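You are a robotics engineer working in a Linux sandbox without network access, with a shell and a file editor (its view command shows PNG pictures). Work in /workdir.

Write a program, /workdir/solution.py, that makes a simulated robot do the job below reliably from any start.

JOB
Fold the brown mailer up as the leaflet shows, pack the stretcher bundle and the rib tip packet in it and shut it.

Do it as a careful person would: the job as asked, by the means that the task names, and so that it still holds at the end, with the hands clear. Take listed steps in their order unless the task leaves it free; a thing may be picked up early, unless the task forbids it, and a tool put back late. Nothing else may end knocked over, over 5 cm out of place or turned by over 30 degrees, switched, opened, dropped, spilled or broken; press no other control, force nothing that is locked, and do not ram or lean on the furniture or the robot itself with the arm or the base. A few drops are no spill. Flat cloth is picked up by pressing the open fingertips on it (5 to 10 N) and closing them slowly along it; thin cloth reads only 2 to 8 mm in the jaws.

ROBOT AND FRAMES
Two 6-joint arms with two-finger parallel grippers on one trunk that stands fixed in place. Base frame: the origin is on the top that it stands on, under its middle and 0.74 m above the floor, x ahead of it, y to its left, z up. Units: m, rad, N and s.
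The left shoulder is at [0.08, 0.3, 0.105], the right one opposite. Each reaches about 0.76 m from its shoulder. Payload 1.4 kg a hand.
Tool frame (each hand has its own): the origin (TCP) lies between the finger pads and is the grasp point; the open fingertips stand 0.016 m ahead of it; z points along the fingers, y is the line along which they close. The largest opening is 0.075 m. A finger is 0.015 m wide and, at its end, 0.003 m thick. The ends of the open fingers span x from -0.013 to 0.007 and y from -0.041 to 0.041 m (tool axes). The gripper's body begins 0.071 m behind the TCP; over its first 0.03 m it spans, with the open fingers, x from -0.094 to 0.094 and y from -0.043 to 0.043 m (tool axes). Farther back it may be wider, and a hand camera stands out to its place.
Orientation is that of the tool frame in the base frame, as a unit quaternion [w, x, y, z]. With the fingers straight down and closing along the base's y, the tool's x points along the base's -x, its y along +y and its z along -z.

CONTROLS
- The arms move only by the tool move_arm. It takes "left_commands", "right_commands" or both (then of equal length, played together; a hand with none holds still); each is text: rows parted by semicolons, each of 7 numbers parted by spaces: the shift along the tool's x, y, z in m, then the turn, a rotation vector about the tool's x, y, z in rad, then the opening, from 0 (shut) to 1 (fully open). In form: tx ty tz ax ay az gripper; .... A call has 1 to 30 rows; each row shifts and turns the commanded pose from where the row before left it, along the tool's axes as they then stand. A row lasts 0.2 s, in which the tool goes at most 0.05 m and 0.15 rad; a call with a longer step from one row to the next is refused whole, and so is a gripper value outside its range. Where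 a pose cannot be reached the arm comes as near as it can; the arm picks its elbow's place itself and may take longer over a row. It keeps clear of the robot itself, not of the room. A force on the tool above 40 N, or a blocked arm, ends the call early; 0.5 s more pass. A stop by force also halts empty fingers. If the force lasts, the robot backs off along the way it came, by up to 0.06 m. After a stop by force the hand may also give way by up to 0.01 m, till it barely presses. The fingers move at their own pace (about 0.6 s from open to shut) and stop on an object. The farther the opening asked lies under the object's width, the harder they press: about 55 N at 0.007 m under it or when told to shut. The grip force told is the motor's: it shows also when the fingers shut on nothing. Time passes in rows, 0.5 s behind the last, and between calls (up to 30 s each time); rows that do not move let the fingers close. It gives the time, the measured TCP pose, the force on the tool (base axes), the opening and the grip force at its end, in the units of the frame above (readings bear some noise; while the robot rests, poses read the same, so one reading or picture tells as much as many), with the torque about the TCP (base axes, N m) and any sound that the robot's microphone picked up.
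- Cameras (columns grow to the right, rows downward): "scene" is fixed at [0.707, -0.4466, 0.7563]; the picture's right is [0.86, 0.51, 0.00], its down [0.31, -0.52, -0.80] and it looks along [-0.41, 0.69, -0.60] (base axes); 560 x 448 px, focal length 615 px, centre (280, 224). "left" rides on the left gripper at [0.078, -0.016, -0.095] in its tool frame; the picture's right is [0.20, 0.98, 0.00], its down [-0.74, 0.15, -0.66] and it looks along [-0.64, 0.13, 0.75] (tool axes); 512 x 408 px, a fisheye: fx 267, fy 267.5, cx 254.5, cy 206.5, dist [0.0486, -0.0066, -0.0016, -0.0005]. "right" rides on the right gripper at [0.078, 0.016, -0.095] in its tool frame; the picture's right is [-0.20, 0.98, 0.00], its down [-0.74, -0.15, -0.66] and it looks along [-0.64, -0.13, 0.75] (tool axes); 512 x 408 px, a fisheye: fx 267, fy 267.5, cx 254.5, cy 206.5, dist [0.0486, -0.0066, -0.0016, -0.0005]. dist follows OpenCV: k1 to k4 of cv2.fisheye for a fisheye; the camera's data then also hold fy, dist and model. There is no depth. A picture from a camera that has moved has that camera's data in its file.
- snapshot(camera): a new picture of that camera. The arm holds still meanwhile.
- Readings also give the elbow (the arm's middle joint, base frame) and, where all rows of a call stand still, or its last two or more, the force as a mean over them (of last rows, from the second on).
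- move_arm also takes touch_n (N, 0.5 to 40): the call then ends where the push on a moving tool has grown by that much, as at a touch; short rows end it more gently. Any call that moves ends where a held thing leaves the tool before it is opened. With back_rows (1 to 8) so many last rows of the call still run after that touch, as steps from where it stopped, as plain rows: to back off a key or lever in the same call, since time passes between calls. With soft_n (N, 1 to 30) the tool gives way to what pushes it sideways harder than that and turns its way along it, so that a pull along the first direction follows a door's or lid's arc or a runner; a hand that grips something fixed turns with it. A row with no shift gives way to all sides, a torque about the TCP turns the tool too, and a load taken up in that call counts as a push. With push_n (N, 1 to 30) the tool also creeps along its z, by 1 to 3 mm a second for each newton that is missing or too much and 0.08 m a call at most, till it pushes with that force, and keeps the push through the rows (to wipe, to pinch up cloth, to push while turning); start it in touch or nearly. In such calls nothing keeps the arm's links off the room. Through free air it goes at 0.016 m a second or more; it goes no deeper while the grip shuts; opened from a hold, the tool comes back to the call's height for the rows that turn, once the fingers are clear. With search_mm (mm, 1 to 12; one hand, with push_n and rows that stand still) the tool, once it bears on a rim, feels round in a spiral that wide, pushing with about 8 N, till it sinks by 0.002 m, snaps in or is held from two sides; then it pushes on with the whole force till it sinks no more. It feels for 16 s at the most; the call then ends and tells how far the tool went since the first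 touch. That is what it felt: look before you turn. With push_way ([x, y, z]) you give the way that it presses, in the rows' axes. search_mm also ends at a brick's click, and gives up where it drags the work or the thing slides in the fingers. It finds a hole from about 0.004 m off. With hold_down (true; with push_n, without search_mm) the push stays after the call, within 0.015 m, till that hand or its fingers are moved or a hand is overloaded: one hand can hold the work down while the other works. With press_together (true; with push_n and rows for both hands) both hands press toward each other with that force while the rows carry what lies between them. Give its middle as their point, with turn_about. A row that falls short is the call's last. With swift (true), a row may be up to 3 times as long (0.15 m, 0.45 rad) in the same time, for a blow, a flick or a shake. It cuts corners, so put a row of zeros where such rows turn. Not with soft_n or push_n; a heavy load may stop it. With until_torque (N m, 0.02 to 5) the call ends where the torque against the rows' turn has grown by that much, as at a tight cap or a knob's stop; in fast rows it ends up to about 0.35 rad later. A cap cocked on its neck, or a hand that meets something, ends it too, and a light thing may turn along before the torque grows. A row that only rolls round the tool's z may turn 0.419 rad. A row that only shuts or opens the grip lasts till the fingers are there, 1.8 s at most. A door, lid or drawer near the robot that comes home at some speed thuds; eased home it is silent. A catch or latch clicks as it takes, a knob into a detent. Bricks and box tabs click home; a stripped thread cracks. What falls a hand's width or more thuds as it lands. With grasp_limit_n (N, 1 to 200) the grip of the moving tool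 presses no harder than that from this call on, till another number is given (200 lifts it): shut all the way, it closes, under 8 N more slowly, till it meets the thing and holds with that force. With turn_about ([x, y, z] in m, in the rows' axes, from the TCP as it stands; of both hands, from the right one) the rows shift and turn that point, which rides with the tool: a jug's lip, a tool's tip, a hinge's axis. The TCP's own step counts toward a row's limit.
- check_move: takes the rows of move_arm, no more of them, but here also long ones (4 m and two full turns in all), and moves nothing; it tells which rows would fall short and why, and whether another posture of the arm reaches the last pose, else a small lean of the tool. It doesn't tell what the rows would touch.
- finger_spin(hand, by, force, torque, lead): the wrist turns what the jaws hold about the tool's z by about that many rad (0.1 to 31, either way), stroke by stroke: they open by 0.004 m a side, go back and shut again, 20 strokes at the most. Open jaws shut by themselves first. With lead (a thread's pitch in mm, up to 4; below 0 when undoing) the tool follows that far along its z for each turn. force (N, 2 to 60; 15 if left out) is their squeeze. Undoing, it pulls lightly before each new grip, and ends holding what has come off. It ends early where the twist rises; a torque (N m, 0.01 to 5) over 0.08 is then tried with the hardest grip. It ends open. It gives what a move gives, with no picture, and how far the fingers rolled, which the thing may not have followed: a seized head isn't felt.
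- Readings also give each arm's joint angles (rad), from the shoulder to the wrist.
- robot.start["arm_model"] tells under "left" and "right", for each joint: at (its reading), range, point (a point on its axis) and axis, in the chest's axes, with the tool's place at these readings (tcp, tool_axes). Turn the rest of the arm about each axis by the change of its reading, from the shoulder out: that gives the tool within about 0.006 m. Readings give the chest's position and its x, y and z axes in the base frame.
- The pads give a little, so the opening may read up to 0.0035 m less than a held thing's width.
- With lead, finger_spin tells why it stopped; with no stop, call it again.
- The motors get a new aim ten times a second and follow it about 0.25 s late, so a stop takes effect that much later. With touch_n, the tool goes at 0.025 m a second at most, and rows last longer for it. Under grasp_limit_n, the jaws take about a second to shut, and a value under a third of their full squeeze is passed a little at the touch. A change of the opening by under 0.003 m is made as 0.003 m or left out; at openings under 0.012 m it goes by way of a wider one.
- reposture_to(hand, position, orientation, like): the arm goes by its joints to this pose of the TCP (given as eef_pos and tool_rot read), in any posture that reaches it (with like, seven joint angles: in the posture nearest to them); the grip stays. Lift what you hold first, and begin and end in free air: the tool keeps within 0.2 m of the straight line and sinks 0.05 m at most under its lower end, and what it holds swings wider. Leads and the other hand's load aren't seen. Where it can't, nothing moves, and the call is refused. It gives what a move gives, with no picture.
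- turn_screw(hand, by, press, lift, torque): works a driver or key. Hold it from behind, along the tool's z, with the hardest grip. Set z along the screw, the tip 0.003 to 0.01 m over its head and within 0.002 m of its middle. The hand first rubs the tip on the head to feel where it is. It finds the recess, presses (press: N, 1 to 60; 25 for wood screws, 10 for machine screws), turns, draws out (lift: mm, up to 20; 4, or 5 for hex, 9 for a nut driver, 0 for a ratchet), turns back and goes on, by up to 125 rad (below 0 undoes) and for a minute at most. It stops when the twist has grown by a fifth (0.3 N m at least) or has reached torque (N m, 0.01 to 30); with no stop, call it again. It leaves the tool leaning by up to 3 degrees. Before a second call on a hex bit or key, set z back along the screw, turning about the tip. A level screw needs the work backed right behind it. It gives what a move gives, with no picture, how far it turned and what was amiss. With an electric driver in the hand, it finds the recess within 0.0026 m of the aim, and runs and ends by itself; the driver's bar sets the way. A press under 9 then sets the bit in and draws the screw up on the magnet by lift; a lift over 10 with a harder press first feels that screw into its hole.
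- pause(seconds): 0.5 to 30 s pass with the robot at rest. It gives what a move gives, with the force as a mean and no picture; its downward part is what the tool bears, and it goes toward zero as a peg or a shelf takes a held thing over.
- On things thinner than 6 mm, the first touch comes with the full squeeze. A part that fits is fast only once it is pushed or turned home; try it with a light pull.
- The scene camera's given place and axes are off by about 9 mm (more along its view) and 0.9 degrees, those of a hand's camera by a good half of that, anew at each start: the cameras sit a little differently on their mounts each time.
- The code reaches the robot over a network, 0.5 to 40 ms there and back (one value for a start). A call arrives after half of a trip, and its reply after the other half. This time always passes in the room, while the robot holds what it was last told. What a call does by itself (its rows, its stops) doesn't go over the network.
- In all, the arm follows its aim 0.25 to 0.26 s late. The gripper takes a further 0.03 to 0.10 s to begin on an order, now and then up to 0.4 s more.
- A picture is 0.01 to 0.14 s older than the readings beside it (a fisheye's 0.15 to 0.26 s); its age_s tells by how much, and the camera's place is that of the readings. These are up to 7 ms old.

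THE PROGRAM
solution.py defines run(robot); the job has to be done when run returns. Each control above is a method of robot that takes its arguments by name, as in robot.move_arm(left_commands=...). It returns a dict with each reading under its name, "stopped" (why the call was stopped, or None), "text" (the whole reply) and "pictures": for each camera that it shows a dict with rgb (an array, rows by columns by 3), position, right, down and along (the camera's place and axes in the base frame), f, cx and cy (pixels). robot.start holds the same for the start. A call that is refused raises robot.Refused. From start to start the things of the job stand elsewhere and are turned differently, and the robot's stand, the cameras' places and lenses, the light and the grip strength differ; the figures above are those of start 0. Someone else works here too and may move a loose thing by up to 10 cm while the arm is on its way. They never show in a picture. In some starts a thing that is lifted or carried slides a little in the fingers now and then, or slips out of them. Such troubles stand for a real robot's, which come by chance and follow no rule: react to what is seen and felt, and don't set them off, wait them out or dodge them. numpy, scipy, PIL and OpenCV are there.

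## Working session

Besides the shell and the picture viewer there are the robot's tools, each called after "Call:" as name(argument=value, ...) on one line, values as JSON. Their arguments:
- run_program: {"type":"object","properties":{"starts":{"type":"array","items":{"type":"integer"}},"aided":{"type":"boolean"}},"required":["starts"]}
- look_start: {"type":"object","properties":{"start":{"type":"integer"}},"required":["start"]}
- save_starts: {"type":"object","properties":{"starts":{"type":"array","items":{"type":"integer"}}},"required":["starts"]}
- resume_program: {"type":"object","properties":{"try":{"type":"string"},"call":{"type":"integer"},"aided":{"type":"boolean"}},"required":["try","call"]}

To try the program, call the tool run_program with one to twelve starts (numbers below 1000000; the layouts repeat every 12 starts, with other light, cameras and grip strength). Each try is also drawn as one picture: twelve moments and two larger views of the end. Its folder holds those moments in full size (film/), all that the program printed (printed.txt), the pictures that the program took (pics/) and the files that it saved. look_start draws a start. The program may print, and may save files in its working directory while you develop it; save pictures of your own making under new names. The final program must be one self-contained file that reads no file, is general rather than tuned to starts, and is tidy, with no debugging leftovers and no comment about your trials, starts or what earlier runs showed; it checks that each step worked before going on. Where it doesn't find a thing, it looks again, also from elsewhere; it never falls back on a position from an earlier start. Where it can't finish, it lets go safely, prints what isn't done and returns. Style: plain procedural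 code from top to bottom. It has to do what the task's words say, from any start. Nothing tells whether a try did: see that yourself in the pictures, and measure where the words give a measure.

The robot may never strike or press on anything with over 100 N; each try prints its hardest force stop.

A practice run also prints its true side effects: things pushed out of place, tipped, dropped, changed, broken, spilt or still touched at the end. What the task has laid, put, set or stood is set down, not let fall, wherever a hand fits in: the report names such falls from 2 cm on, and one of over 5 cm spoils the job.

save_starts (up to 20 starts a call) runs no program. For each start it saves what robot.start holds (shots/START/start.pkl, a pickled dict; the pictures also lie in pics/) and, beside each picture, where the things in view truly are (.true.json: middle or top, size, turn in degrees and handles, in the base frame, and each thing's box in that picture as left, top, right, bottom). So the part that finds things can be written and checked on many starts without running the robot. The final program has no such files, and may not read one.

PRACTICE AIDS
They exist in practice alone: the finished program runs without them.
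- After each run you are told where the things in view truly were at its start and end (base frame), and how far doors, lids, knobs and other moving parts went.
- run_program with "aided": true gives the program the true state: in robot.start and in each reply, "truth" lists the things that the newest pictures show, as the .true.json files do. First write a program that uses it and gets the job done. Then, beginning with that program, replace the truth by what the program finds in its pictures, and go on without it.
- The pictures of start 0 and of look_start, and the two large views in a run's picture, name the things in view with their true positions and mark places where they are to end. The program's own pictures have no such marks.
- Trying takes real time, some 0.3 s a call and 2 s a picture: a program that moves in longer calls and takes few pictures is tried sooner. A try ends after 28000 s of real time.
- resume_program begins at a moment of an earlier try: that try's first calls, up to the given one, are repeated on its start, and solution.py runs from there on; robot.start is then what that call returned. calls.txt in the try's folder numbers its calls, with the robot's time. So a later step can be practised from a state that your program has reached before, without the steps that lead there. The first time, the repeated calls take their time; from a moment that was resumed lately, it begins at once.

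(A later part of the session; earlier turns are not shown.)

```bash
cd /workdir && cat src/20_box.py src/80_lid.py dev/x1.py dev/dbg.py dev/mk
```

```text
# ---------------------------------------------------------------- the mailer's shape
# Its frame: the origin under the middle of the bottom, x toward the front wall, z up. Sizes in mm.

CARD = 0.003
Panel = namedtuple('Panel', 'parent point axis outline')


def cut_panels():
    ear = [(55.5, 97.3), (114, 97.3), (114, 100), (111.5, 126), (96, 145.3), (59, 145.3), (55.5, 141)]
    notch = [(116.5 - 11 * cosd(a), 11 * sind(a)) for a in range(-90, 91, 30)]
    tuck = [(-222, 86.5), (-262, 86.5), (-271, 84), (-277.5, 77.5), (-280, 68.5)]
    wing = [(-218, 89.4), (-120, 89.4), (-123, 108), (-132, 125), (-146, 138), (-164, 145), (-198, 145)]

    def oblong(x0, x1, y0, y1):
        return [(x0, y0), (x1, y0), (x1, y1), (x0, y1)]

    def mirrored(outline, x, y):
        return [(x * a, y * b) for a, b in outline[::x * y]]

    cuts = {'bottom': (None, (0, 0), Z, oblong(-54, 54, -100.7, 100.7)),
            'front': ('bottom', (54, 0), -Y, [(54, 97.3), (54, -97.3), (116.5, -97.3)] + notch + [(116.5, 97.3)]),
            'back': ('bottom', (-54, 0), Y, oblong(-117, -54, -97.3, 97.3)),
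            'lid': ('back', (-117, 0), Y, oblong(-222, -117, -89.4, 89.4)),
            'tuck': ('lid', (-222, 0), Y, tuck + mirrored(tuck, 1, -1))}
    for h, s in SIDE.items():
        for name, parent, y, outline in (('front ear', 'front', 97.3, ear),
                                         ('back ear', 'back', 97.3, mirrored(ear, -1, 1)),
                                         ('outer', 'bottom', 100.7, oblong(-54, 54, 100.7, 163.7)),
                                         ('top', h + ' outer', 163.7, oblong(-54, 54, 163.7, 170.7)),
                                         ('inner', h + ' top', 170.7, oblong(-50, 50, 170.7, 231)),
                                         ('wing', 'lid', 89.4, wing)):
            cuts[h + ' ' + name] = (parent, (0, s * y), s * X, mirrored(outline, 1, s))
    return {name: Panel(parent, V(*point, 500 * CARD) / 1000, axis, np.array(outline) / 1000)
            for name, (parent, point, axis, outline) in cuts.items()}


PANELS = cut_panels()


def panel_poses(box, folds):
    """Each panel's turn and shift out of the flat blank's frame, for a box pose and fold angles in degrees."""
    poses = {}
    for name, panel in PANELS.items():
        p, R = poses.get(panel.parent, box)
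        fold = turned(panel.axis * rad(folds.get(name, 0)))
        poses[name] = p + R @ (panel.point - fold @ panel.point), R @ fold
    return poses


def inside(outline, points):
    a, b = outline[:, None], np.roll(outline, -1, 0)[:, None]
    x, y = points[:, 0], points[:, 1]
    cross = a[..., 0] + (y - a[..., 1]) * (b[..., 0] - a[..., 0]) / (b[..., 1] - a[..., 1] + 1e-12)
    return (((a[..., 1] > y) != (b[..., 1] > y)) & (x < cross)).sum(0) % 2 == 1


def rim_points(step=0.004):
    """Points along every panel's rim: the panel's number, the place and the way outward."""
    found = []
    for k, panel in enumerate(PANELS.values()):
        for a, b in zip(panel.outline, np.roll(panel.outline, -1, 0)):
            n, (u, v) = max(1, int(np.linalg.norm(b - a) / step)), unit(b - a)
            found += [(k, [*(a + (b - a) * (i + 0.5) / n), CARD / 2], [v, -u, 0]) for i in range(n)]
    return [np.array(column) for column in zip(*found)]


RIM_PANEL, RIM_POINT, RIM_OUT = rim_points()


def first_hit(poses, eye, rays):
    """The number of the panel that each ray meets first (-1: none), and how far away."""
    nearest, which = np.full(len(rays), 9.0), np.full(len(rays), -1)
    for k, (name, (p, R)) in enumerate(poses.items()):
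        o, d = (eye - p) @ R, rays @ R
        s = (CARD / 2 - o[2]) / np.where(np.abs(d[:, 2]) < 1e-9, 1e-9, d[:, 2])
        hit = (s > 0) & (s < nearest) & inside(PANELS[name].outline, o[:2] + s[:, None] * d[:, :2])
        nearest[hit], which[hit] = s[hit], k
    return which, nearest


def things_in_the_way():
    """Balls that cover the mailer and the goods that still lie on their board."""
    found = [np.zeros((1, 4))]
    if G.box:
        for name, (p, R) in panel_poses(G.box, G.folds).items():
            outline = PANELS[name].outline
            x, y = (np.linspace(a + 0.003, b - 0.003, 2 + int((b - a) / 0.015)) for a, b in zip(outline.min(0), outline.max(0)))
            grid = np.stack(np.meshgrid(x, y, CARD / 2), -1).reshape(-1, 3)
            grid = grid[inside(outline, grid)]
            found.append(np.column_stack([p + grid @ R.T, np.full(len(grid), 0.005)]))
    for name, pose in G.goods.items():
        if pose:
            (c, B), size = pose, GOODS[name].size
            found.append([(*(c + t * size[0] * B[:, 0]), 0.6 * size[1]) for t in np.linspace(-0.45, 0.45, 7)])
    return np.vstack(found)


def placed(h, x, y, heading):
    """A pose of the mailer on the table, written for work with the right hand."""
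    return for_hand(h, V(x, y, 0), Rz(rad(heading)))


def on_box(h, point, R, grip=None, force=ZERO, torque=ZERO, tip=ZERO, box=None):
    """The aim that puts the tool's point `tip` at a point (mm) of the mailer's frame, written for the right hand."""
    p, B = G.box if box is None else box
    M = np.diag([1.0, -SIDE[h], 1.0])
    point, R = for_hand(h, np.asarray(point, float) / 1000 - R @ tip, R)
    return Aim(p + B @ point, B @ R, grip, B @ M @ force, -SIDE[h] * B @ M @ torque)


# ---------------------------------------------------------------- the lid

def on_lid(h, grip=None, press=0.0):
    """The aim that pinches the upright lid across its flat wing."""
    return on_box(h, (-54, -62, 116), pointing(90, 42, 180), grip, -press * Z, tip=TIP)


def by_front_finger(h, point, opening, R, push=ZERO):
    """The aim that puts the fingertip nearer to the front wall at a point (mm)."""
    return on_box(h, point, R, opening / 75, push, tip=TIP + np.sign(R[0, 1]) * opening / 2000 * Y)


def tuck_way(h):
    """One finger pushes the tuck flap over; not far, since its spring is to hold the lid shut."""
    aims = []
    for angle, opening in ((-30, 45), (0, 45), (25, 55), (50, 66), (75, 70), *((a, 70) for a in range(96, 145, 8))):
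        out, ahead = V(sind(angle), 0, cosd(angle)), V(cosd(angle), 0, -sind(angle))
        push = np.interp(angle, (0, 25, 75, 102), (0, 5, 4, 4)) * ahead
        aims.append(by_front_finger(h, V(-54, -35, 169.5) + 43 * out, opening, pointing(90, 52, 0), push))
    return aims


def tuck_angle(h, p, R):
    """How far round the tuck flap's crease the front fingertip of a tool pose is, with the lid upright."""
    c, B = G.box
    x, _, z = B.T @ (p + R @ (TIP + np.sign(B[:, 0] @ R[:, 1]) * width(h) / 2 * Y) - c) - V(-0.054, 0, 0.1695)
    print('   tuck angle %.0f r %.0f' % (deg(np.arctan2(x, z)) + 3, 1000 * np.hypot(x, z)))
    return deg(np.arctan2(x, z)) + 3


def wing_way(h):
    """The same for a wing."""
    aims = []
    for angle, opening in ((-28, 40), (0, 40), (25, 50), (50, 60), (75, 66), (100, 62), (120, 50), (140, 35), (160, 19), (175, 0)):
        out, ahead = V(sind(angle), -cosd(angle), 0), V(cosd(angle), sind(angle), 0)
        push = 12 * spring(max(angle, 0)) * ahead * [angle < 130, 1, 1]
        aims.append(by_front_finger(h, V(-54, -89.4, 114) + 40 * out - 3 * ahead, opening, pointing(90, 42, 180), push))
    return aims


def lid_point(lid, y, reach):
    """A point on the lid's outside, `reach` mm from its hinge."""
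    return V(-54, y, 64.5) + Ry(rad(lid)) @ V(-1.5, 0, reach)


def astride(h, lid, opening, tilt, push=0.0, reach=63):
    """The aim with the rear fingertip on the lid's outside and the other one beyond the tuck flap's crease."""
    R = Ry(rad(tilt)) @ pointing(90, 47, 0)
    return on_box(h, lid_point(lid, -15, reach), R, opening / 75, -push * Z, tip=TIP - np.sign(R[0, 1]) * opening / 2000 * Y)


def on_lid_top(h, lid, push=0.0):
    """The aim with the shut fingertips on the lid: out of the other hand's way at first, steeper as it shuts."""
    R = pointing(90, np.interp(lid, (70, 90), (40, 75)), 0)
    return on_box(h, lid_point(lid, -55, 86), R, 0.0, -push * Z, tip=TIP)


def lid_place(h, heading, y=0.0):
    return placed(h, min(0.27, G.edge - 0.055), y, heading)


def fold_tuck(h):
    g = OTHER[h]
    pinch = on_lid(g, 0.45)
    swing(g, backed(pinch, 0.085))
    go(g, pinch, step=0.02)
    set_grip(g, 0)
    go(g, on_lid(g, press=8))
    st('lid held', g)
    way = tuck_way(h)
    swing(h, shifted(way[0], 0.055 * Z))
    go(h, way[0], step=0.02)
    follow(h, way[1:], lambda p, R: tuck_angle(h, p, R) > 114)
    go(h, *(aim._replace(force=ZERO) for aim in (way[6], way[4], way[3], way[2], backed(way[2], 0.02))), step=0.015)
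    swing(h, parked(h))
    leave(g, 0.085)
    G.folds['tuck'] = 65
    observe({'tuck': 10, 'lid': 10})


def fold_wing(h):
    way = wing_way(h)
    clear = G.box[1] @ V(0, 0.045 * SIDE[h], 0.005)
    swing(h, shifted(way[0], clear))
    go(h, way[0], step=0.02)
    st('behind', h)
    go(h, *way[1:4], step=0.01)
    st('wing', h)
    go(h, *way[4:7], step=0.01)
    st('wing', h)
    go(h, *way[7:], step=0.006)
    st('flat', h)
    go(h, *(aim._replace(force=aim.force / 4) for aim in way[-2:3:-1]), shifted(way[4]._replace(force=ZERO), clear), step=0.015)
    swing(h, parked(h))
    G.folds[h + ' wing'] = 92
    observe({h + ' wing': 10, 'lid': 10})


def on_tuck(h, lid, tuck, opening, radius=43, tilt=-31):
    """The aim with one fingertip on the tuck flap, against its spring, and the other one behind the lid."""
    R = Ry(rad(lid + tuck))
    point = lid_point(lid, -15, 105) + 1.5 * Ry(rad(lid)) @ X + R @ V(-2, 0, radius)
    push = np.interp(tuck, (65, 115), (0, 4)) * np.interp(lid, (10, 40), (1, 0.5)) * R @ X
    return by_front_finger(h, point, opening, Ry(rad(lid + tilt)) @ pointing(90, 47, 0), push)


def bear_down(h, limit):
    """Push harder until the soft arm has come down to its aim."""
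    for _ in range(4):
        lag = (tool(h)[0] - G.aim[h].p)[2]
        if lag < 0.0015:
            break
        go(h, G.aim[h]._replace(force=np.maximum(G.aim[h].force - (0.6 + 300 * lag) * Z, -limit)))
        st('more', h)


def lower_lid(h):
    """Take lid and tuck flap between the fingertips, bend the flap in and bring its end down behind the front wall."""
    way = [on_tuck(h, *step) for step in ((0, 50, 60, 47), (1, 65, 60, 47), (2, 80, 60, 46), (3, 92, 60, 45), (2, 104, 56, 44), (2, 115, 48, 43))]
    swing(h, shifted(way[0], 0.03 * Z))
    for aim in way:
        go(h, aim, step=0.008)
        st('arc', h); tuck_angle(h, *tool(h))
    if tuck_angle(h, *tool(h)) < 100:
        raise Failed('the tuck flap did not come round')
    for lid in np.linspace(8, 67, 7):
        go(h, shifted(on_tuck(h, lid, 115, 48), ZERO), step=0.008)
        st('lowered', h)
    bear_down(h, 11)


def press_lid(h):
    """Take the lid over from the other hand and press it home."""
    g = OTHER[h]
    swing(h, shifted(on_lid_top(h, 68), 0.04 * Z))
    go(h, on_lid_top(h, 69, 2), step=0.01)
    st('held', g, h)
    go(g, astride(g, 65, 51, 25), astride(g, 59, 58, 10), astride(g, 48, 72, 0), shifted(astride(g, 48, 72, 0), 0.03 * Z), step=0.012)
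    st('alone', g, h)
    swing(g, parked(g))
    for lid, push in ((78, 2), (90, 4), (90, 10)):
        go(h, on_lid_top(h, lid, push), step=0.006)
        st('top %d %d' % (lid, push), h)
        if (tool(h)[0] - G.aim[h].p)[2] > 0.01:
            break
    go(h, on_lid_top(h, lid), on_lid_top(h, 70), on_lid_top(h, 45), shifted(on_lid_top(h, 45), 0.02 * Z), step=0.01)
    swing(h, parked(h))
def tuck(): fold_tuck('right')
def wing(h):
    g=OTHER[h]; G.held=90
    take_front(g,-50,35); slide(g,lid_place(h,20)); fold_wing(h)
    if h=='right': slide(g,lid_place(h,-2,0.035))
    leave(g); observe()
def wing1(): wing('left')
def wing2(): wing('right')
def lid():
    lower_lid('right'); look('scene')
def press(): press_lid('left'); G.reply=G.robot.pause(seconds=3); look('scene'); st('end')
def run(robot): practice(robot,[tuck,wing1,wing2,lid,press],'063_start5/s303')
D.quiet=['right','left']
# ---- practice wrapper (never in the final program)
import pickle, traceback
D=SimpleNamespace(n=0,truth={},log=[],shots=[])
SHORT={'front':'fw','back':'bw','lid':'l','tuck':'lt','front ear':'fe','back ear':'be','outer':'ow','top':'wt','inner':'iw','wing':'lw'}
LONG={'front':'front wall','back':'back wall','lid':'lid','tuck':'tuck flap','front ear':'front ear','back ear':'back ear','outer':'outer wall','top':'wall top','inner':'inner wall','wing':'lid wing'}
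def tname(k):
    s,_,r=k.partition(' ')
    return 'brown mailer '+(OTHER[s]+' '+LONG[r] if s in SIDE else LONG.get(k,''))
def sname(k):
    s,_,r=k.partition(' '); return s[0].upper()+SHORT[r] if s in SIDE else SHORT[k]
def note(r):
    for t in r.get('truth') or []: D.truth[t['name']]=dict(t,n=D.n)
def strip(r): return {k:v for k,v in r.items() if k not in('pictures',)}
class Spy:
    def __init__(s,r): s.r=r; s.start=r.start; s.Refused=r.Refused; note(r.start)
    def __getattr__(s,name):
        def f(**k):
            D.n+=1; r=getattr(s.r,name)(**k); note(r)
            if name=='snapshot':
                c=k['camera']; D.shots.append(dict(n=D.n,name=c,camera=r['pictures'][c],truth=dict(D.truth),state=state(),tag=getattr(D,'tag','')))
            else:
                D.log.append(dict(n=D.n,name=name,r=strip(r),command=dict(getattr(G,'command',{})),truth=dict(D.truth)))
                for kk,v in r.items():
                    if v and ('reach' in kk or kk=='stopped' or 'sound' in kk or 'heard' in kk): print('  !',D.n,kk,str(v)[:160])
            return r
        return f
def state(): return pickle.loads(pickle.dumps({k:(strip(v) if k=='reply' else {h:tuple(a) for h,a in v.items()} if k=='aim' else v) for k,v in G.__dict__.items() if k!='robot'}))
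def true_box():
    m=D.truth['brown mailer']; R=Rz(rad(m['yaw']-90)); A=[];B=[]
    for k in ('front','back','lid','tuck','left outer','right outer','left top','right top','left inner','right inner'):
        t=D.truth.get(tname(k))
        if t and t.get('n')==m.get('n'): A.append(t['axis']); B.append(PANELS[k].axis)
    if m['tilt']>0 and len(A)>1 and np.linalg.matrix_rank(np.array(B))>1: R=Rotation.align_vectors(A,B)[0].as_matrix()
    p=V(*m['centre'])-R@V(0,0,0.0015)+getattr(G,'dbg_shift',0)
    if m['centre'][2]<0.0025: p[2]=0
    return p,R
def true_folds(): return {k:D.truth[tname(k)]['now'] for k in PANELS if k!='bottom' and tname(k) in D.truth}
def use_truth(): G.box=true_box(); G.folds=true_folds()
def st(tag='',*hands):
    s='%d %s'%(D.n,tag)
    if D.truth:
        c,B=true_box(); s+=' box %d,%d,%d th %.0f'%(*(1000*c).round(),heading_of(B))+(' pitch %.0f roll %.0f'%(-deg(B[2,0]),deg(B[2,1])) if B[2,2]<0.9998 else '')+' |'
        s+=' '.join('%s=%.0f%s'%(sname(k),a,'?'*(D.truth[tname(k)].get('n',0)<D.n)) for k,a in true_folds().items() if abs(a)>1.5 and not any(k.startswith(q) and 'wing' not in k for q in getattr(D,'quiet',())))
    for h in hands:
        p,R=tool(h); c,B=true_box() if D.truth else G.box; a=G.aim[h]
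        s+=' | %s tip %s err %s %.0fdeg w%.1f'%(h[0],(B.T@(p+R@TIP-c)*1000).round().astype(int),(B.T@(p-a.p)*1000).round().astype(int),deg(np.linalg.norm(turn_of(R@a.R.T))),1000*width(h))
    print(s)
def info():
    chk(); G.dbg_shift=(G.box[0]-true_box()[0])*[1,1,0]; print('edge',round(G.edge,3),G.first,[deg(G.offset[h]).round(1).tolist() for h in SIDE])
def chk():
    c,B=true_box(); print('   est err mm',((G.box[0]-c)*1000).round(1),'deg',deg(turn_of(G.box[1]@B.T)).round(1))
def practice(robot,steps,resume=None):
    robot=Spy(robot)
    try:
        if resume:
            s=pickle.load(open('/workdir/runs/%s.pkl'%resume,'rb')); D.n=s.pop('n'); D.truth={**s.pop('truth'),**D.truth}; G.heard=''; G.goods={}; G.__dict__.update(s); G.robot=robot
            G.aim={h:Aim(*a) for h,a in G.aim.items()}
        else: wake(robot)
        for step in steps:
            D.tag=getattr(step,'__name__',''); step()
            pickle.dump(dict(state(),n=D.n,truth=D.truth),open('s%d.pkl'%D.n,'wb')); st('== '+D.tag+' done')
    except Exception: print(traceback.format_exc()[-700:]); st('FAILED','left','right')
    finally: pickle.dump(dict(log=D.log,shots=D.shots),open('log.pkl','wb'))

_observe=observe
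def observe(*a,**k):
    """vision, checked against the truth and then replaced by it"""
    try:
        _observe(*a,**k); c,B=true_box(); F=true_folds()
        print('   see: err',((G.box[0]-c)*1000).round().astype(int),deg(turn_of(G.box[1]@B.T)).round().astype(int),' '.join('%s%+.0f'%(sname(n),G.folds.get(n,0)-v) for n,v in F.items() if abs(G.folds.get(n,0)-v)>3))
    except Failed as e: print('   see failed',e)
    if getattr(D,'cheat',True): use_truth()
#!/bin/bash
# practice build: src + dbg + experiment file
cd /workdir; cat src/[1-8]*.py dev/dbg.py "$@" > solution.py; python3 -m py_compile solution.py
```

```bash
cd /workdir && cat src/30_see.py src/40_start.py
```

```text
# ---------------------------------------------------------------- seeing

def project(view, points):
    """Pixel places of points in the base frame."""
    cam = view.camera
    x, y, z = np.moveaxis((points - view.p) @ view.R, -1, 0)
    if 'dist' not in cam:
        z = np.maximum(z, 1e-3)
        return np.stack([cam['cx'] + cam['f'] * x / z, cam['cy'] + cam['f'] * y / z], -1)
    r = np.hypot(x, y) + 1e-12
    angle = np.arctan2(r, z)
    bent = angle * np.polyval([*cam['dist'][::-1], 1], np.minimum(angle, 1.45) ** 2) + 10 * (angle > 1.45)
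    return np.stack([cam['cx'] + cam['f'] * bent * x / r, cam['cy'] + cam['fy'] * bent * y / r], -1)


def sample(image, pixels):
    pixels = pixels.astype(np.float32)
    return cv2.remap(image, pixels[..., 0], pixels[..., 1], cv2.INTER_LINEAR, borderValue=0)


def view_of(camera, pose=None):
    """A picture with its camera's place; without a pose, the one that the robot tells."""
    p, R = pose or (np.array(camera['position']), np.column_stack([camera['right'], camera['down'], camera['along']]))
    return SimpleNamespace(camera=camera, p=p, R=R, rgb=cv2.GaussianBlur(camera['rgb'].astype(np.float32), (0, 0), 0.7))


def look(name):
    camera = G.robot.snapshot(camera=name)['pictures'][name]
    if name == 'scene':
        return view_of(camera, G.scene)
    (p, R), (shift, turn) = tool(name), G.mount[name]
    return view_of(camera, (p + R @ shift, R @ turn))


def redness(rgb):
    """Above zero for card, below for the green table."""
    return (rgb[..., 0] - rgb[..., 1]) / (rgb.sum(-1) + 30)


def from_above(view, height=0.0, cell=0.0025):
    """The picture redrawn as a map of a level plane, and each of its cells' places."""
    x, y = np.meshgrid(np.arange(-0.2, 0.65, cell), np.arange(-0.8, 0.85, cell), indexing='ij')
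    points = np.stack([x, y, np.full_like(x, height)], -1)
    return sample(view.rgb, project(view, points)), points


FINGER_RIM = np.array([(7, 15, -33), (7, 6.6, -14), (7, 3.7, 1), (7, 2.4, 9), (6, 1.9, 14.5), (5, 1.2, 15.9),
                       (4, 0.3, 15.6), (-4, 0, 15.3), (-9.5, 0, 11), (-13, 0, 6.8), (-21, 0, -3), (-30, 0, -15.5)]) / 1000


def find_mount(h, camera):
    """Where a hand's camera sits in its tool frame, from the outline of the open fingers."""
    view = view_of(camera)
    p, R = read_pose(h)
    p0, R0 = view.p, view.R = R.T @ (view.p - p), R.T @ view.R
    light = view.rgb.max(2) + 15
    points, ahead, sides = [], [], []
    for s in (-1, 1):
        rim = FINGER_RIM * [1, s, 1] + [0, s * width(h) / 2, 0]
        for a, b in zip(rim[:-1], rim[1:]):
            n = int(np.clip(np.linalg.norm(b - a) / 0.003, 2, 5))
            points += [a + (b - a) * (i + 0.5) / n for i in range(n)]
            ahead += [1e-4 * unit(b - a)] * n
            sides += [[s]] * n
    points = np.array(points)
    out = unit(project(view, points + ahead) - project(view, points))[:, ::-1] * [-1, 1] * sides
    grid = np.arange(-0.012, 0.0121, 0.001)
    shifts = np.stack(np.meshgrid(grid, grid, 1.5 * grid[::3]), -1).reshape(-1, 3) @ R0.T
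    pixels = project(view, points - shifts[:, None])
    contrast = np.log((sample(light, pixels + 2 * out) + 1) / (sample(light, pixels - 2 * out) + 1))
    change = np.r_[shifts[np.clip(contrast, -0.1, 0.35).mean(1).argmax()], ZERO]

    def seen(change):
        view.p, view.R = p0 + change[:3], turned(change[3:]) @ R0
        return project(view, points)

    for span in (4, 3, 2, 2):
        pixels, steps = seen(change), np.arange(-span - 1, span + 1.01, 0.25)
        profile = sample(light, pixels[:, None] + steps[:, None] * out[:, None])
        rise = profile[:, 8:] - profile[:, :-8]
        edge, clear = pixels + steps[4:-4][rise.argmax(1), None] * out, rise.max(1) > 8
        change = least_squares(lambda c: np.r_[softened(((seen(c) - edge) * out).sum(1)[clear], 0.7),
                                               c[:3] / 0.005, c[3:] / 0.003], change, x_scale=0.001).x
    seen(change)
    return view.p, view.R


def softened(errors, scale):
    """Errors whose squares grow only slowly beyond `scale`."""
    return np.sign(errors) * scale * np.sqrt(np.log1p((errors / scale) ** 2))


def find_table_edge(view):
    rgb, points = from_above(view)
    green = (redness(rgb) < -0.04) & (rgb[..., 1] > rgb[..., 2])
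    rows = np.nonzero(green.sum(1) > 15)[0]
    if not len(rows):
        raise Failed('the table is not in view')
    return points[rows.max(), 0, 0]


def search_blank(view, headings=range(0, 360, 3), near=None):
    """The flat blank's pose, to a few mm, and how well it fits (1 at best)."""
    cell = 0.005
    rgb, points = from_above(view, cell=cell)
    red = redness(rgb)
    score = cv2.copyMakeBorder((red > 0.03).astype(np.float32) - (red < -0.03), 64, 64, 64, 64, cv2.BORDER_CONSTANT)
    best = (-2, None)
    for heading in headings:
        shape = np.zeros((129, 129), np.uint8)
        for panel in PANELS.values():
            corners = (panel.outline @ Rz(rad(heading))[:2, :2].T / cell + 64)[:, ::-1]
            cv2.fillPoly(shape, [np.round(corners * 16).astype(np.int32)], 1, shift=4)
        pattern = 2.0 * shape - cv2.dilate(shape, np.ones((11, 11), np.uint8))
        fits = cv2.matchTemplate(score, pattern.astype(np.float32), cv2.TM_CCORR) / np.abs(pattern).sum()
        if near is not None:
            fits[np.linalg.norm(points - near, axis=-1) > 0.08] = -1
        if fits.max() > best[0]:
            best = fits.max(), (points[np.unravel_index(fits.argmax(), fits.shape)], Rz(rad(heading)))
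    return best[1], best[0]


def rim_in_room(poses, index):
    p, R = (np.array(column)[RIM_PANEL[index]] for column in zip(*poses.values()))
    return np.einsum('nij,nj->ni', R, RIM_POINT[index]) + p, np.einsum('nij,nj->ni', R, RIM_OUT[index]), R[:, :, 2]


def trace_outline(view, poses, span):
    """Where the mailer's outline against the table shows, within `span` pixels of where it is expected.

    Gives the rim points' numbers, their steps to the card's corner, the pixels found and the ways outward."""
    points, out, normal = rim_in_room(poses, slice(None))
    away = unit(np.cross(np.cross(normal, out), points - view.p))
    away *= np.sign((away * out).sum(1))[:, None]
    corner = np.sign((away * normal).sum(1))[:, None] * normal * CARD / 2
    points = points + corner
    free = np.ones(len(points), bool)
    for gap in (0.001, 0.005):
        free &= first_hit(poses, view.p, unit(points + gap * away - view.p))[0] < 0
    index = np.nonzero(free)[0]
    points, away = points[index], away[index]
    pixels = project(view, points)
    along = unit(project(view, points + 0.001 * np.cross(away, unit(points - view.p))) - pixels)
    across = along[:, ::-1] * [-1, 1]
    across *= np.sign(((project(view, points + 0.001 * away) - pixels) * across).sum(1))[:, None]
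    steps = np.arange(-span - 3, span + 3.01, 0.5)
    profile = sample(view.rgb, pixels[:, None] + steps[:, None] * across[:, None])
    red, light = redness(profile), np.log(profile[..., 0] + 10)
    drop = (light[:, 4:-8] - light[:, 8:-4]) * ((red[:, :-12] > 0.03) & (red[:, 12:] < -0.03))
    peak = drop.argmax(1)
    good = (drop.max(1) > 0.15) & (peak > 0) & (peak < drop.shape[1] - 1)
    a, b, c = (drop[good, peak[good] + k] for k in (-1, 0, 1))
    offset = steps[6:-6][peak[good]] + 0.5 * np.clip(0.5 * (a - c) / (a - 2 * b + c - 1e-9), -0.5, 0.5)
    return index[good], corner[index[good]], pixels[good] + offset[:, None] * across[good], across[good]


def hangs_on(name, hinge):
    return name is not None and (name == hinge or hangs_on(PANELS[name].parent, hinge))


ON_TABLE = V(0.03, 0.03, 0.001, 0.004, 0.004, 0.2)      # how far a pose may be off: m and rad
ANYWHERE = V(0.02, 0.02, 0.02, 0.08, 0.08, 0.08)


def fit_mailer(views, box, folds, doubt=ON_TABLE, loose={}, spans=(16, 10, 6, 4, 3)):
    """Refine the mailer's pose, and the folds named in `loose` (with their doubt in degrees), on its outline."""
    prior = np.diag(9 / np.r_[doubt, rad(list(loose.values()))] ** 2)
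    swings = np.array([[hangs_on(name, hinge) for hinge in loose] for name in PANELS], float)
    change = np.zeros(len(prior))

    def state():
        return ((box[0] + change[:3], turned(change[3:6]) @ box[1]),
                {**folds, **{name: folds.get(name, 0) + deg(a) for name, a in zip(loose, change[6:])}})

    for span in spans:
        traces = [trace_outline(view, panel_poses(*state()), span) for view in views]
        for _ in range(3):
            poses, slopes, errors = panel_poses(*state()), [], []
            for view, (index, corner, edge, across) in zip(views, traces):
                points = rim_in_room(poses, index)[0] + corner
                pixels = project(view, points)
                slope = np.column_stack([((project(view, points + 1e-5 * e) - pixels) * across).sum(1) / 1e-5
                                         for e in np.eye(3)])
                columns = [slope, np.cross(points - poses['bottom'][0], slope)]
                for k, name in enumerate(loose):
                    p, R = poses[name]
                    motion = np.cross(R @ PANELS[name].axis, points - p - R @ PANELS[name].point)
                    columns.append(((slope * motion).sum(1) * swings[RIM_PANEL[index], k])[:, None])
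                slopes.append(np.hstack(columns))
                errors.append(((pixels - edge) * across).sum(1))
            slopes, errors = np.vstack(slopes), np.concatenate(errors)
            weighed = slopes.T / (1 + (errors / max(0.7, span / 4)) ** 2)
            change -= np.linalg.solve(weighed @ slopes + prior, weighed @ errors + prior @ change)
    box, folds = state()
    return SimpleNamespace(box=box, folds=folds, support=int((np.abs(errors) < 1.2).sum()), traced=len(errors),
                           spread=np.linalg.inv(weighed @ slopes + prior))


def observe(loose={}, doubt=ON_TABLE, cameras=('scene',)):
    """Bring the mailer's pose and folds up to date."""
    found = fit_mailer([look(name) for name in cameras], G.box, G.folds, doubt, loose)
    if found.support < 50:
        raise Failed('the mailer is not where it should be')
    G.box, G.folds = found.box, found.folds


def find_blank(view, doubt=ON_TABLE):
    box, quality = search_blank(view)
    found = fit_mailer([view], box, {}, doubt, spans=(8, 6, 4, 3, 2))
    if quality < 0.35 or found.support < 60:
        raise Failed('the flat mailer is not in view')
    return found.box


# ---------------------------------------------------------------- getting ready

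def heading_of(R):
    return deg(np.arctan2(R[1, 0], R[0, 0]))


def gap_between(a, b):
    """How far apart two poses of the mailer are: m and degrees."""
    return np.linalg.norm(a[0] - b[0]), deg(np.linalg.norm(turn_of(a[1].T @ b[1])))


def wake(robot):
    G.robot, G.reply, G.heard = robot, robot.start, ''
    G.scene, G.edge, G.box, G.folds, G.goods = None, 0.5, None, {}, {}
    G.offset = {h: np.zeros(6) for h in SIDE}
    G.grip = {h: 1.0 for h in SIDE}
    G.command = {h: read_pose(h) for h in SIDE}
    G.aim = {h: Aim(*read_pose(h)) for h in SIDE}
    G.mount = {h: find_mount(h, robot.start['pictures'][h]) for h in SIDE}
    for h in SIDE:
        anchor(h, parked(h))


def in_sight(h, aim, points):
    """Which points a hand's camera would show from an aim, clear of its own gripper."""
    shift, turn = G.mount[h]
    view = SimpleNamespace(camera=G.robot.start['pictures'][h], p=aim.p + aim.R @ shift, R=aim.R @ turn)
    u, v = project(view, points).T
    return (np.abs(u - 256) < 235) & (v > 15) & (v < 300) & ((v < 200) | (np.abs(u - 256) < 70) | (np.abs(u - 256) > 160))


def survey_aims(h, box, count=6):
    """Poses from which a hand's camera sees much of the blank's outline, in postures as unlike as can be."""
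    points, out, _ = rim_in_room(panel_poses(box, {}), slice(None))
    beside = points + 0.005 * out
    outline = points[(first_hit(panel_poses(box, {}), box[0] + Z, unit(beside - box[0] - Z))[0] < 0)
                     & (beside[:, 0] < G.edge - 0.02)]
    random, found = np.random.default_rng(0), []
    for _ in range(2500):
        p = V(random.uniform(0.19, 0.38), box[0][1] + random.uniform(-0.2, 0.2), random.uniform(0.08, 0.14))
        aim = Aim(p, downward(random.uniform(0, 360), random.uniform(0, 35), random.uniform(0, 360)))
        q = ik(h, aim.p, aim.R)[0]
        joints, axes, _, _ = links(h, q)
        if joints[4, 0] > 0.17 and abs(q[0]) < 1.15 and room(h, aim) > 0.035:
            effect = np.hstack([np.cross(axes, p - joints) / 0.0015, axes / 0.007])
            found.append((in_sight(h, aim, outline).sum(), aim, effect @ effect.T))
    found = sorted(found, key=lambda f: -f[0])[:max(count, len(found) // 4)]
    known, aims = np.eye(6), []
    while found and len(aims) < count:
        _, aim, gain = found.pop(int(np.argmax([np.linalg.slogdet(known + f[2])[1] - sum(
            1 / (0.1 + np.linalg.norm(turn_of(f[1].R.T @ a.R))) for a in aims) for f in found])))
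        known = known + gain
        aims.append(aim)
    return aims


def sighting(h, found):
    """A hand's joint readings, the mailer's pose in its tool frame, and the weights for that pose's errors."""
    (p, R), (c, B) = tool(h), found.box
    lever = np.eye(6)
    lever[:3, 3:] = np.cross(np.eye(3), c - p).T
    spread = 16 * found.spread[:6, :6] + lever @ np.diag([0.0015] * 3 + [0.008] * 3) ** 2 @ lever.T
    return h, read_joints(h), R.T @ (c - p), R.T @ B, np.linalg.inv(np.linalg.cholesky(spread))


def survey(box):
    """Look at the blank with both hands."""
    sightings = []
    for h in SIDE:
        for aim in survey_aims(h, box):
            swing(h, aim)
            G.reply = G.robot.pause(seconds=0.5)
            view = look(h)
            guess = search_blank(view, heading_of(box[1]) + np.arange(-9, 10, 3), box[0])[0]
            found = fit_mailer([view], guess, {}, ANYWHERE, spans=(30, 24, 16, 10, 6, 4, 3, 3))
            if found.support > max(60, 0.7 * found.traced):
                sightings.append(sighting(h, found))
        swing(h, parked(h))
    return sightings


def agree(sightings, box, doubt=0.02):
    """The blank's pose and the joints' offsets with which all sightings agree best."""
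    def unpacked(x):
        return (box[0] + V(x[0], x[1], 0), Rz(x[2]) @ box[1]), {'left': x[3:9], 'right': x[9:15]}

    def errors(x):
        (c, B), offset = unpacked(x)
        found = [x[:3] / doubt, x[3:] / 0.03]
        for h, q, point, axes, weights in sightings:
            p, R = fk(h, q + offset[h])
            found.append(softened(weights @ np.r_[p + R @ point - c, turn_of(R @ axes @ B.T)], 3))
        return np.concatenate(found)

    return unpacked(least_squares(errors, np.zeros(15), x_scale=0.01).x)


def calibrate():
    """Find the joints' offsets, the blank's pose and the scene camera's."""
    for _ in range(4):
        G.scene = None
        view = look('scene')
        before, G.edge = find_blank(view, ANYWHERE), find_table_edge(view)
        level = before[0] * [1, 1, 0], Rz(rad(heading_of(before[1])))
        sightings = survey(level)
        view = look('scene')
        after = find_blank(view, ANYWHERE)
        shift, turn = gap_between(before, after)
        if shift < 0.004 and turn < 1 and all(sum(s[0] == h for s in sightings) >= 3 for h in SIDE):
            break
    else:
        raise Failed('the hands could not see the blank lying still')
    G.box, G.offset = agree(sightings, level)
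    G.aim = {h: Aim(*fk(h, ik(h, *G.command[h])[0] + G.offset[h])) for h in SIDE}
    turn = G.box[1] @ after[1].T
    G.scene = view.p, view.R = G.box[0] + turn @ (view.p - after[0]), turn @ view.R
    G.edge = find_table_edge(view)
    G.first = 'right' if G.box[0][1] > 0 else 'left'
```

```bash
cd /workdir && cat src/50_walls.py src/60_sides.py
```

```text
# ---------------------------------------------------------------- the front and back walls

def spring(angle):
    """The moment (N m) that bends a long crease to this angle for the first time."""
    return 0.004 * angle + 0.04 * (angle > 0)


def resting(angle):
    """The angle that a crease springs back to."""
    return max(0.0, 0.6 * (angle - 8))


def blend(a, b, t):
    """A pose of the mailer on the way from one to another."""
    return between(Aim(*a), Aim(*b), float(np.clip(t, 0, 1)))[:2]


PRESS_POINTS = np.array([(x, s * y, 3) for s in (-1, 1) for x, y in
                         ((0, 200), (0, 133), (0, 75), (-35, 85), (85, 75), (-85, 75), (-85, 30), (82, 120), (-82, 120),
                          (-170, 65), (-178, 113))]) / 1000


def pressing(point, R, box):
    return Aim(box[0] + box[1] @ point - R @ TIP, R, 0.0)


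def drag_holds(target):
    """For each hand a place to press on the blank and a turn of the tool that leave room all the way to a target."""
    boxes = [blend(G.box, target, t) for t in (0, 0.5, 1)]
    turns = [downward(heading, lean, toward) for heading in range(0, 360, 45)
             for lean, toward in ((0, 0), (20, 0), (20, 70), (20, -70), (15, 140), (15, -140))]
    holds = {h: [] for h in SIDE}
    for point in PRESS_POINTS:
        if max((c + B @ point)[0] for c, B in boxes) < G.edge - 0.025:
            for h in SIDE:
                found = []
                for R in turns:
                    aims = [pressing(point, R, box) for box in boxes]
                    spare = room(h, shifted(aims[0], 0.04 * Z))
                    if spare > 0.03:
                        found.append((min(spare, *(room(h, aim) for aim in aims + [shifted(aims[2], 0.04 * Z)])), point, R, aims))
                holds[h] += [f for f in sorted(found, key=lambda f: -f[0])[:6] if f[0] > 0.03]
    best = (0, None)
    for left in holds['left']:
        for right in holds['right']:
            span = np.linalg.norm(left[1] - right[1])
            worth = min(left[0], right[0], 0.07) + min(span, 0.3) / 5
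            if span > 0.18 and worth > best[0] and all(apart(a, b) > 0.035 for a, b in zip(left[3], right[3])):
                best = worth, {'left': left[1:3], 'right': right[1:3]}
    return best[1]


def drag(holds, target, push=7.0):
    """Press on the flat blank with both hands and slide it to a target."""
    for h in SIDE:
        swing(h, shifted(pressing(*holds[h], G.box), 0.04 * Z))
    move(0.01, **{h: [pressing(*holds[h], G.box)._replace(force=-push * Z)] for h in SIDE})
    st('pressed', *SIDE)
    rub = {h: 0.6 * push * unit(pressing(*holds[h], target).p - G.aim[h].p) for h in SIDE}
    for t in (0.3, 0.6, 0.85, 1, 1):
        aims = {h: pressing(*holds[h], blend(G.box, target, t)) for h in SIDE}
        move(0.012, **{h: [aims[h]._replace(force=rub[h] - push * Z)] for h in SIDE})
        st('drag', *SIDE)
        for h in SIDE:
            rub[h] = np.clip(rub[h] + 150 * (aims[h].p - tool(h)[0]) * [1, 1, 0], -10, 10)
    move(0.01, **{h: [aims[h]._replace(force=-push * Z / 2), shifted(aims[h], 0.04 * Z)] for h in SIDE})
    for h in SIDE:
        swing(h, parked(h))


def drag_to_edge():
    """Slide the blank until a corner of its front wall stands out over the table's edge."""
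    goal = placed(G.first, G.edge - 0.04, 0.14, np.interp(G.edge, (0.3, 0.43), (-43, -52)))
    for attempt in range(7):
        shift, turn = gap_between(G.box, goal)
        print('drag', round(shift, 3), round(turn, 1))
        if shift < 0.012 and turn < 3.5:
            return
        for target in (blend(G.box, goal, share) for share in (1, 0.6, 0.3)):
            holds = drag_holds(target)
            if holds:
                drag(holds, target)
                break
        G.box = find_blank(look('scene'))
    raise Failed('the blank could not be brought to the edge of the table')


def on_front(h, angle, y, lean, grip=None, depth=44, press=0.0, moment=0.0, box=None):
    """The aim that pinches the front wall, standing at `angle`, `depth` mm from its crease."""
    up, inward = V(cosd(angle), 0, sind(angle)), V(-sind(angle), 0, cosd(angle))
    R = frame(sind(lean) * Y - cosd(lean) * up, inward)
    torque = np.cross(-depth / 1000 * up, -press * Z) - moment * Y
    return on_box(h, V(54, y, 1.5) + depth * up, R, grip, -press * Z, torque, box=box)


def fold_front():
    h = G.first
    pinch = on_front(h, 0, 60, 38, 0.45)
    pinch = pinch._replace(R=pinch.R @ Rz(rad(-4) * SIDE[h]))
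    swing(h, shifted(backed(pinch, 0.05), 0.1 * Z))
    go(h, backed(pinch, 0.05), pinch, step=0.02)
    st('at edge', h)
    set_grip(h, 0)
    st('pinched', h)
    home = placed(h, min(0.28, G.edge - 0.04), 0.14, 0)
    for part in (range(5, 45, 5), range(45, 100, 5), range(100, 151, 5)):
        go(h, *(on_front(h, a, 60, 38, press=2 + spring(a) / 0.1, moment=spring(a), box=blend(G.box, home, (a - 40) / 70))
                for a in part), step=0.02)
        st('fold', h)
    G.box = home
    go(h, *(on_front(h, a, 60, 38, press=(a - 80) / 10, moment=(a - 85) / 100) for a in range(145, 84, -10)), step=0.02)
    leave(h)
    G.folds['front'] = 80
    observe({'front': 15})


def on_back_ear(h, angle, grip=None, press=0.0, moment=0.0, box=None):
    """The aim that pinches the hand's own back ear, and the wing beside it, with the back wall at `angle`."""
    up, outward = V(-cosd(angle), 0, sind(angle)), V(-sind(angle), 0, -cosd(angle))
    bent = turned(-rad(np.interp(angle, (115, 150), (0, 14))) * up)
    R = bent @ frame(sind(57) * Y - cosd(57) * up, outward)
    torque = np.cross(0.035 * Y - 0.046 * up, -press * Z) + moment * Y
    return on_box(h, V(-54, -97, 1.5) + 46 * up - 23 * bent @ Y, R, grip, -press * Z, torque, box=box)


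def take_front(h, y, lean):
    """Pinch the standing front wall as a handle."""
    pinch = on_front(h, G.folds['front'], y, lean, 0.5)
    swing(h, backed(pinch, 0.07))
    go(h, pinch, step=0.02)
    set_grip(h, 0)
    st('front taken', h)


def leave(h, distance=0.06):
    """Stop pressing, let go, draw back and park."""
    slack = G.aim[h]._replace(force=ZERO, torque=ZERO)
    go(h, slack, slack, slack._replace(grip=0.45))
    go(h, slack, backed(slack, distance), step=0.025)
    swing(h, parked(h))


def rolled(h, box, angle, pivot):
    """The mailer with a hand's own side lifted, turned about a line `pivot` mm beyond its middle."""
    point, R = for_hand(h, pivot / 1000 * Y, Rx(-rad(angle)))
    return box[0] + box[1] @ (point - R @ point), box[1] @ R


def work_place():
    return placed(G.first, min(0.29, G.edge - 0.025), 0.125, 8)


def tilt_blank():
    """Tip the blank by its front wall, so that the other hand can get at the back ear."""
    h, g = G.first, OTHER[G.first]
    take_front(g, 0, 25)
    way = [rolled(h, blend(G.box, placed(h, 0.315, 0.135, 12), t), 25 * t, 141) for t in np.linspace(0.2, 1, 5)]
    go(g, *(on_front(g, G.folds['front'], 0, 25, box=box) for box in way), step=0.015)
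    st('raised', g)
    G.box = way[-1]
    observe({'front': 10, 'back': 4, g + ' outer': 15}, ANYWHERE)


def fold_back():
    h, g = G.first, OTHER[G.first]
    pinch = on_back_ear(h, G.folds['back'], 0.5)
    swing(h, backed(pinch, 0.06))
    look(h)
    go(h, pinch, step=0.015)
    st('at ear', h)
    set_grip(h, 0)
    st('pinched', h)
    home = work_place()
    way = [(t, blend(G.box, home, t)) for t in np.linspace(0.2, 1, 5)]
    move(0.015, **{h: [on_back_ear(h, 55 * t, None, 2 * t, spring(55 * t), box) for t, box in way],
                   g: [on_front(g, 80, 0, 25, press=3 * t ** 3, box=box) for t, box in way]})
    st('down', h, g)
    G.box = home
    go(h, on_back_ear(h, 55, None, 6, spring(55)))
    leave(g)
    st('alone', h)
    for part in (range(60, 105, 5), range(105, 156, 5)):
        go(h, *(on_back_ear(h, a, None, 3 + spring(a) / 0.1, spring(a)) for a in part), step=0.02)
        st('fold', h)
        look('scene')
    go(h, *(on_back_ear(h, a, press=(a - 80) / 10, moment=(a - 85) / 100) for a in range(145, 84, -10)), step=0.02)
    leave(h)
    G.folds['back'] = 80
    observe({'back': 15, 'lid': 10})
# ---------------------------------------------------------------- the side walls

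def pointing(heading, elevation, roll):
    """Tool axes with the fingers pointing down at `elevation` toward a heading, their broad side `roll` right of up."""
    z = V(cosd(elevation) * cosd(heading), cosd(elevation) * sind(heading), -sind(elevation))
    right = V(sind(heading), -cosd(heading), 0)
    return frame(z, np.cross(cosd(roll) * np.cross(right, z) + sind(roll) * right, z))


def ear_way(h, wall):
    """The aims with which the shut fingertips push an ear round its crease, nearly flat against its wall."""
    s, height = (1, 28) if wall == 'front' else (-1, 23)
    R = pointing(78, 40, 0) if s > 0 else pointing(140, 54, -155)
    hinge = V(s * (54 + height / np.tan(rad(G.folds[wall]))), -97.3, height)
    aims = []
    for angle, radius in ((-26, 42), (0, 35), (30, 34), (60, 34), (90, 34), (115, 34), (140, 34), (158, 34), (172, 34)):
        out, ahead = V(-s * sind(angle), -cosd(angle), 0), V(-s * cosd(angle), sind(angle), 0)
        aims.append(on_box(h, hinge + radius * out - 4 * ahead, R, 0.0, 8.5 * spring(max(angle, 0)) * ahead, tip=TIP))
    return aims


def holding(g, box=None, press=8.0, angle=None):
    """The aim of the hand that holds the front wall upright."""
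    return on_front(g, angle or G.held, -50, 35, press=press, box=box)


def slide(g, box):
    """Slide the mailer to a place by its front wall and hold it down there."""
    go(g, holding(g, press=0), *(holding(g, blend(G.box, box, t), 0) for t in (0.33, 0.67, 1)), holding(g, box), step=0.02)
    G.box, G.folds['front'] = box, G.held
    observe({'back': 10})


def fold_ear(h, wall):
    way = ear_way(h, wall)
    clear = G.box[1] @ V(0, 0.07 * SIDE[h], 0.025)
    swing(h, shifted(way[0], clear))
    go(h, way[0], step=0.02)
    st('at ear', h)
    go(h, *way[1:5], step=0.01)
    st('ear', h)
    go(h, *way[5:], step=0.01)
    st('ear', h)
    square = way[4]._replace(force=ZERO)
    go(h, way[6]._replace(force=way[6].force / 2), square, shifted(square, clear), step=0.015)
    G.folds[h + ' ' + wall + ' ear'] = 85
    observe({h + ' ' + wall + ' ear': 15, 'back': 10})


# The inner fingertip's way round a side flap: its x, y and z and the opening (mm), the fingers' elevation and
# their tilt toward the front wall (degrees), and the push along y and z (N).
SCOOP = ((6, -245, 22, 0, 30, 0, 0, 0), (6, -197, 18, 0, 30, 0, 0, 0), (6, -180, 68, 0, 30, 0, 1, 1),
         (6, -160, 85, 20, 32, 0, 1, 1), (6, -145, 93, 42, 35, 0, 1, 0.5), (6, -128, 98, 62, 39, 0, 1.2, 0.5),
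         (6, -100, 100, 62, 46, 0, 1.5, 0), (6, -76, 95, 62, 48, 0, 1.5, -1), (6, -64, 87, 56, 50, 0, 0.5, -1.5),
         (6, -62, 75, 50, 62, 0, 0.5, -2))
ROLL = ((8, -180, 88, 62, 68, 18, 0, 0), (8, -145, 90, 62, 64, 18, 0.5, 0), (8, -112, 100, 62, 56, 18, 1.2, 0),
        (8, -76, 95, 62, 52, 18, 1.5, -1), (8, -64, 86, 55, 52, 18, 0.5, -1.5), (8, -62, 73, 48, 65, 18, 0.5, -2),
        (6, -62, 55, 43, 80, 16, 0.5, -3), (4, -64, 38, 40, 90, 12, 0, -2), (3, -68, 27, 35, 90, 10, 0, -1),
        (3, -81, 26, 22, 90, 10, 0, 0), (3, -96, 27, 0, 90, 10, 0, 0))


def roll_aim(h, x, y, z, opening, elevation, tilt, *push):
    R = Ry(rad(tilt)) @ pointing(np.interp(elevation, (40, 60), (85, 90)), elevation, 90)
    return on_box(h, (x, y, z), R, opening / 75, V(0, *push), tip=TIP + opening / 2000 * Y)


def raise_side(h):
    """Get under the side flap, stand the outer wall up and begin to curl the rest over."""
    g = OTHER[h]
    way = [roll_aim(h, *point) for point in SCOOP]
    swing(h, shifted(way[0], 0.05 * Z))
    go(g, holding(g, press=0), holding(g, rolled(h, G.box, 17, 141 if h == G.first else 101), 0.5), step=0.015)
    st('rolled', g)
    go(h, *way[:2], step=0.015)
    go(g, holding(g), step=0.015)
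    st('level', h, g)
    go(h, *way[2:6], step=0.015)
    move(0.012, **{h: way[6:8], g: [holding(g, angle=84), holding(g, angle=88)]})
    st('up', h)
    go(h, *way[8:], step=0.012)
    st('curl', h)
    away = roll_aim(h, 6, -200, 100, 62, 50, 0, 0, 0)
    go(h, *way[8:5:-1], away, step=0.015)
    swing(h, parked(h))
    G.folds.update({h + ' outer': 46, h + ' top': 32, h + ' inner': 4})
    observe({h + ' outer': 15, h + ' top': 15})


def tip_on_box(h):
    """Where the middle between the fingertips is in the mailer's frame (mm), written for the right hand."""
    (p, R), (c, B) = tool(h), G.box
    return for_hand(h, 1000 * B.T @ (p + R @ TIP - c), R)[0]


def seat_tabs(h):
    """Squeeze the inner wall upright and rub it down, so that its tabs catch. Gives the wall's place."""
    set_grip(h, 0)
    st('squeezed', h)
    wall, aim = tip_on_box(h)[1], G.aim[h]
    set_grip(h, 0, grasp_limit_n=13)
    go(h, aim._replace(force=-30 * Z), aim._replace(force=-30 * Z), step=0.005)
    st('rubbed', h)
    go(h, aim._replace(force=-8 * Z), step=0.01)
    set_grip(h, 10.6 / 75, grasp_limit_n=200)
    st('eased', h)
    set_grip(h, 0.3)
    st('opened', h)
    go(h, roll_aim(h, 6, wall + 12, 88, 24, 90, 10, 0, 0), step=0.02)
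    return wall


def press_top(h, wall):
    """Press on the wall's top until the tabs click."""
    def on_top(y, z, push=0):
        return on_box(h, (8, y, z), pointing(90, 90, 30), 0.0, -push * Z, tip=TIP)

    y = wall + 0.5
    go(h, on_top(y, 88), on_top(y, 74), step=0.02)
    y += wall + 0.5 - tip_on_box(h)[1]
    go(h, on_top(y, 74), on_top(y, 61), step=0.005)
    st('touch', h)
    G.heard = ''
    for push in (20, 28, 35):
        go(h, on_top(y, 63, push), on_top(y, 63, push), step=0.005)
        st('press', h)
        if 'click' in G.heard:
            break
    go(h, on_top(y, 63), on_top(y, 95), step=0.02)
    return 'click' in G.heard


def close_side(h):
    """Roll the inner wall over the ears and lock it."""
    way = [roll_aim(h, *point) for point in ROLL]
    swing(h, backed(way[0], 0.03))
    go(h, *way[:4], step=0.015)
    go(h, *way[4:], step=0.01)
    print(press_top(h, seat_tabs(h)))


def on_far_ear(h, angle, grip=None, press=0.0):
    """The aim that pinches the hand's own back ear from above, with the back wall at `angle`."""
    up, inward = V(-cosd(angle), 0, sind(angle)), V(sind(angle), 0, cosd(angle))
    R = frame(sind(39) * Y - cosd(39) * up, inward)
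    return on_box(h, V(-54, -126, 1.5) + 44 * up, R, grip, -press * Z, np.cross(0.035 * Y - 0.042 * up, -press * Z))


def square_back():
    """Hold the back wall upright, so that its ear lets the first side wall click home."""
    g = OTHER[G.first]
    box = placed(g, min(0.28, G.edge - 0.04), -0.035, 27)
    go(g, *(holding(g, blend(G.box, box, t), 0, 88) for t in (0, 0.25, 0.5, 0.75, 1)), step=0.02)
    G.box, G.folds['front'] = box, 81
    leave(g)
    observe({'back': 15, 'lid': 5})
    pinch = on_far_ear(g, G.folds['back'], 0.5)
    swing(g, backed(pinch, 0.06))
    go(g, pinch, step=0.015)
    st('at ear', g)
    set_grip(g, 0)
    go(g, *(on_far_ear(g, a, press=6) for a in np.linspace(G.folds['back'], 87, 4)), step=0.015)
    st('square', g)
    G.folds['back'] = 85
    observe({'back': 5})


def side_place(h, heading):
    return placed(h, min(0.26, G.edge - 0.08), 0.09 if h == G.first else 0.03, heading)


def hold_first():
    g = OTHER[G.first]
    take_front(g, -50, 35)
    G.held = 80
    slide(g, side_place(G.first, 10))
```

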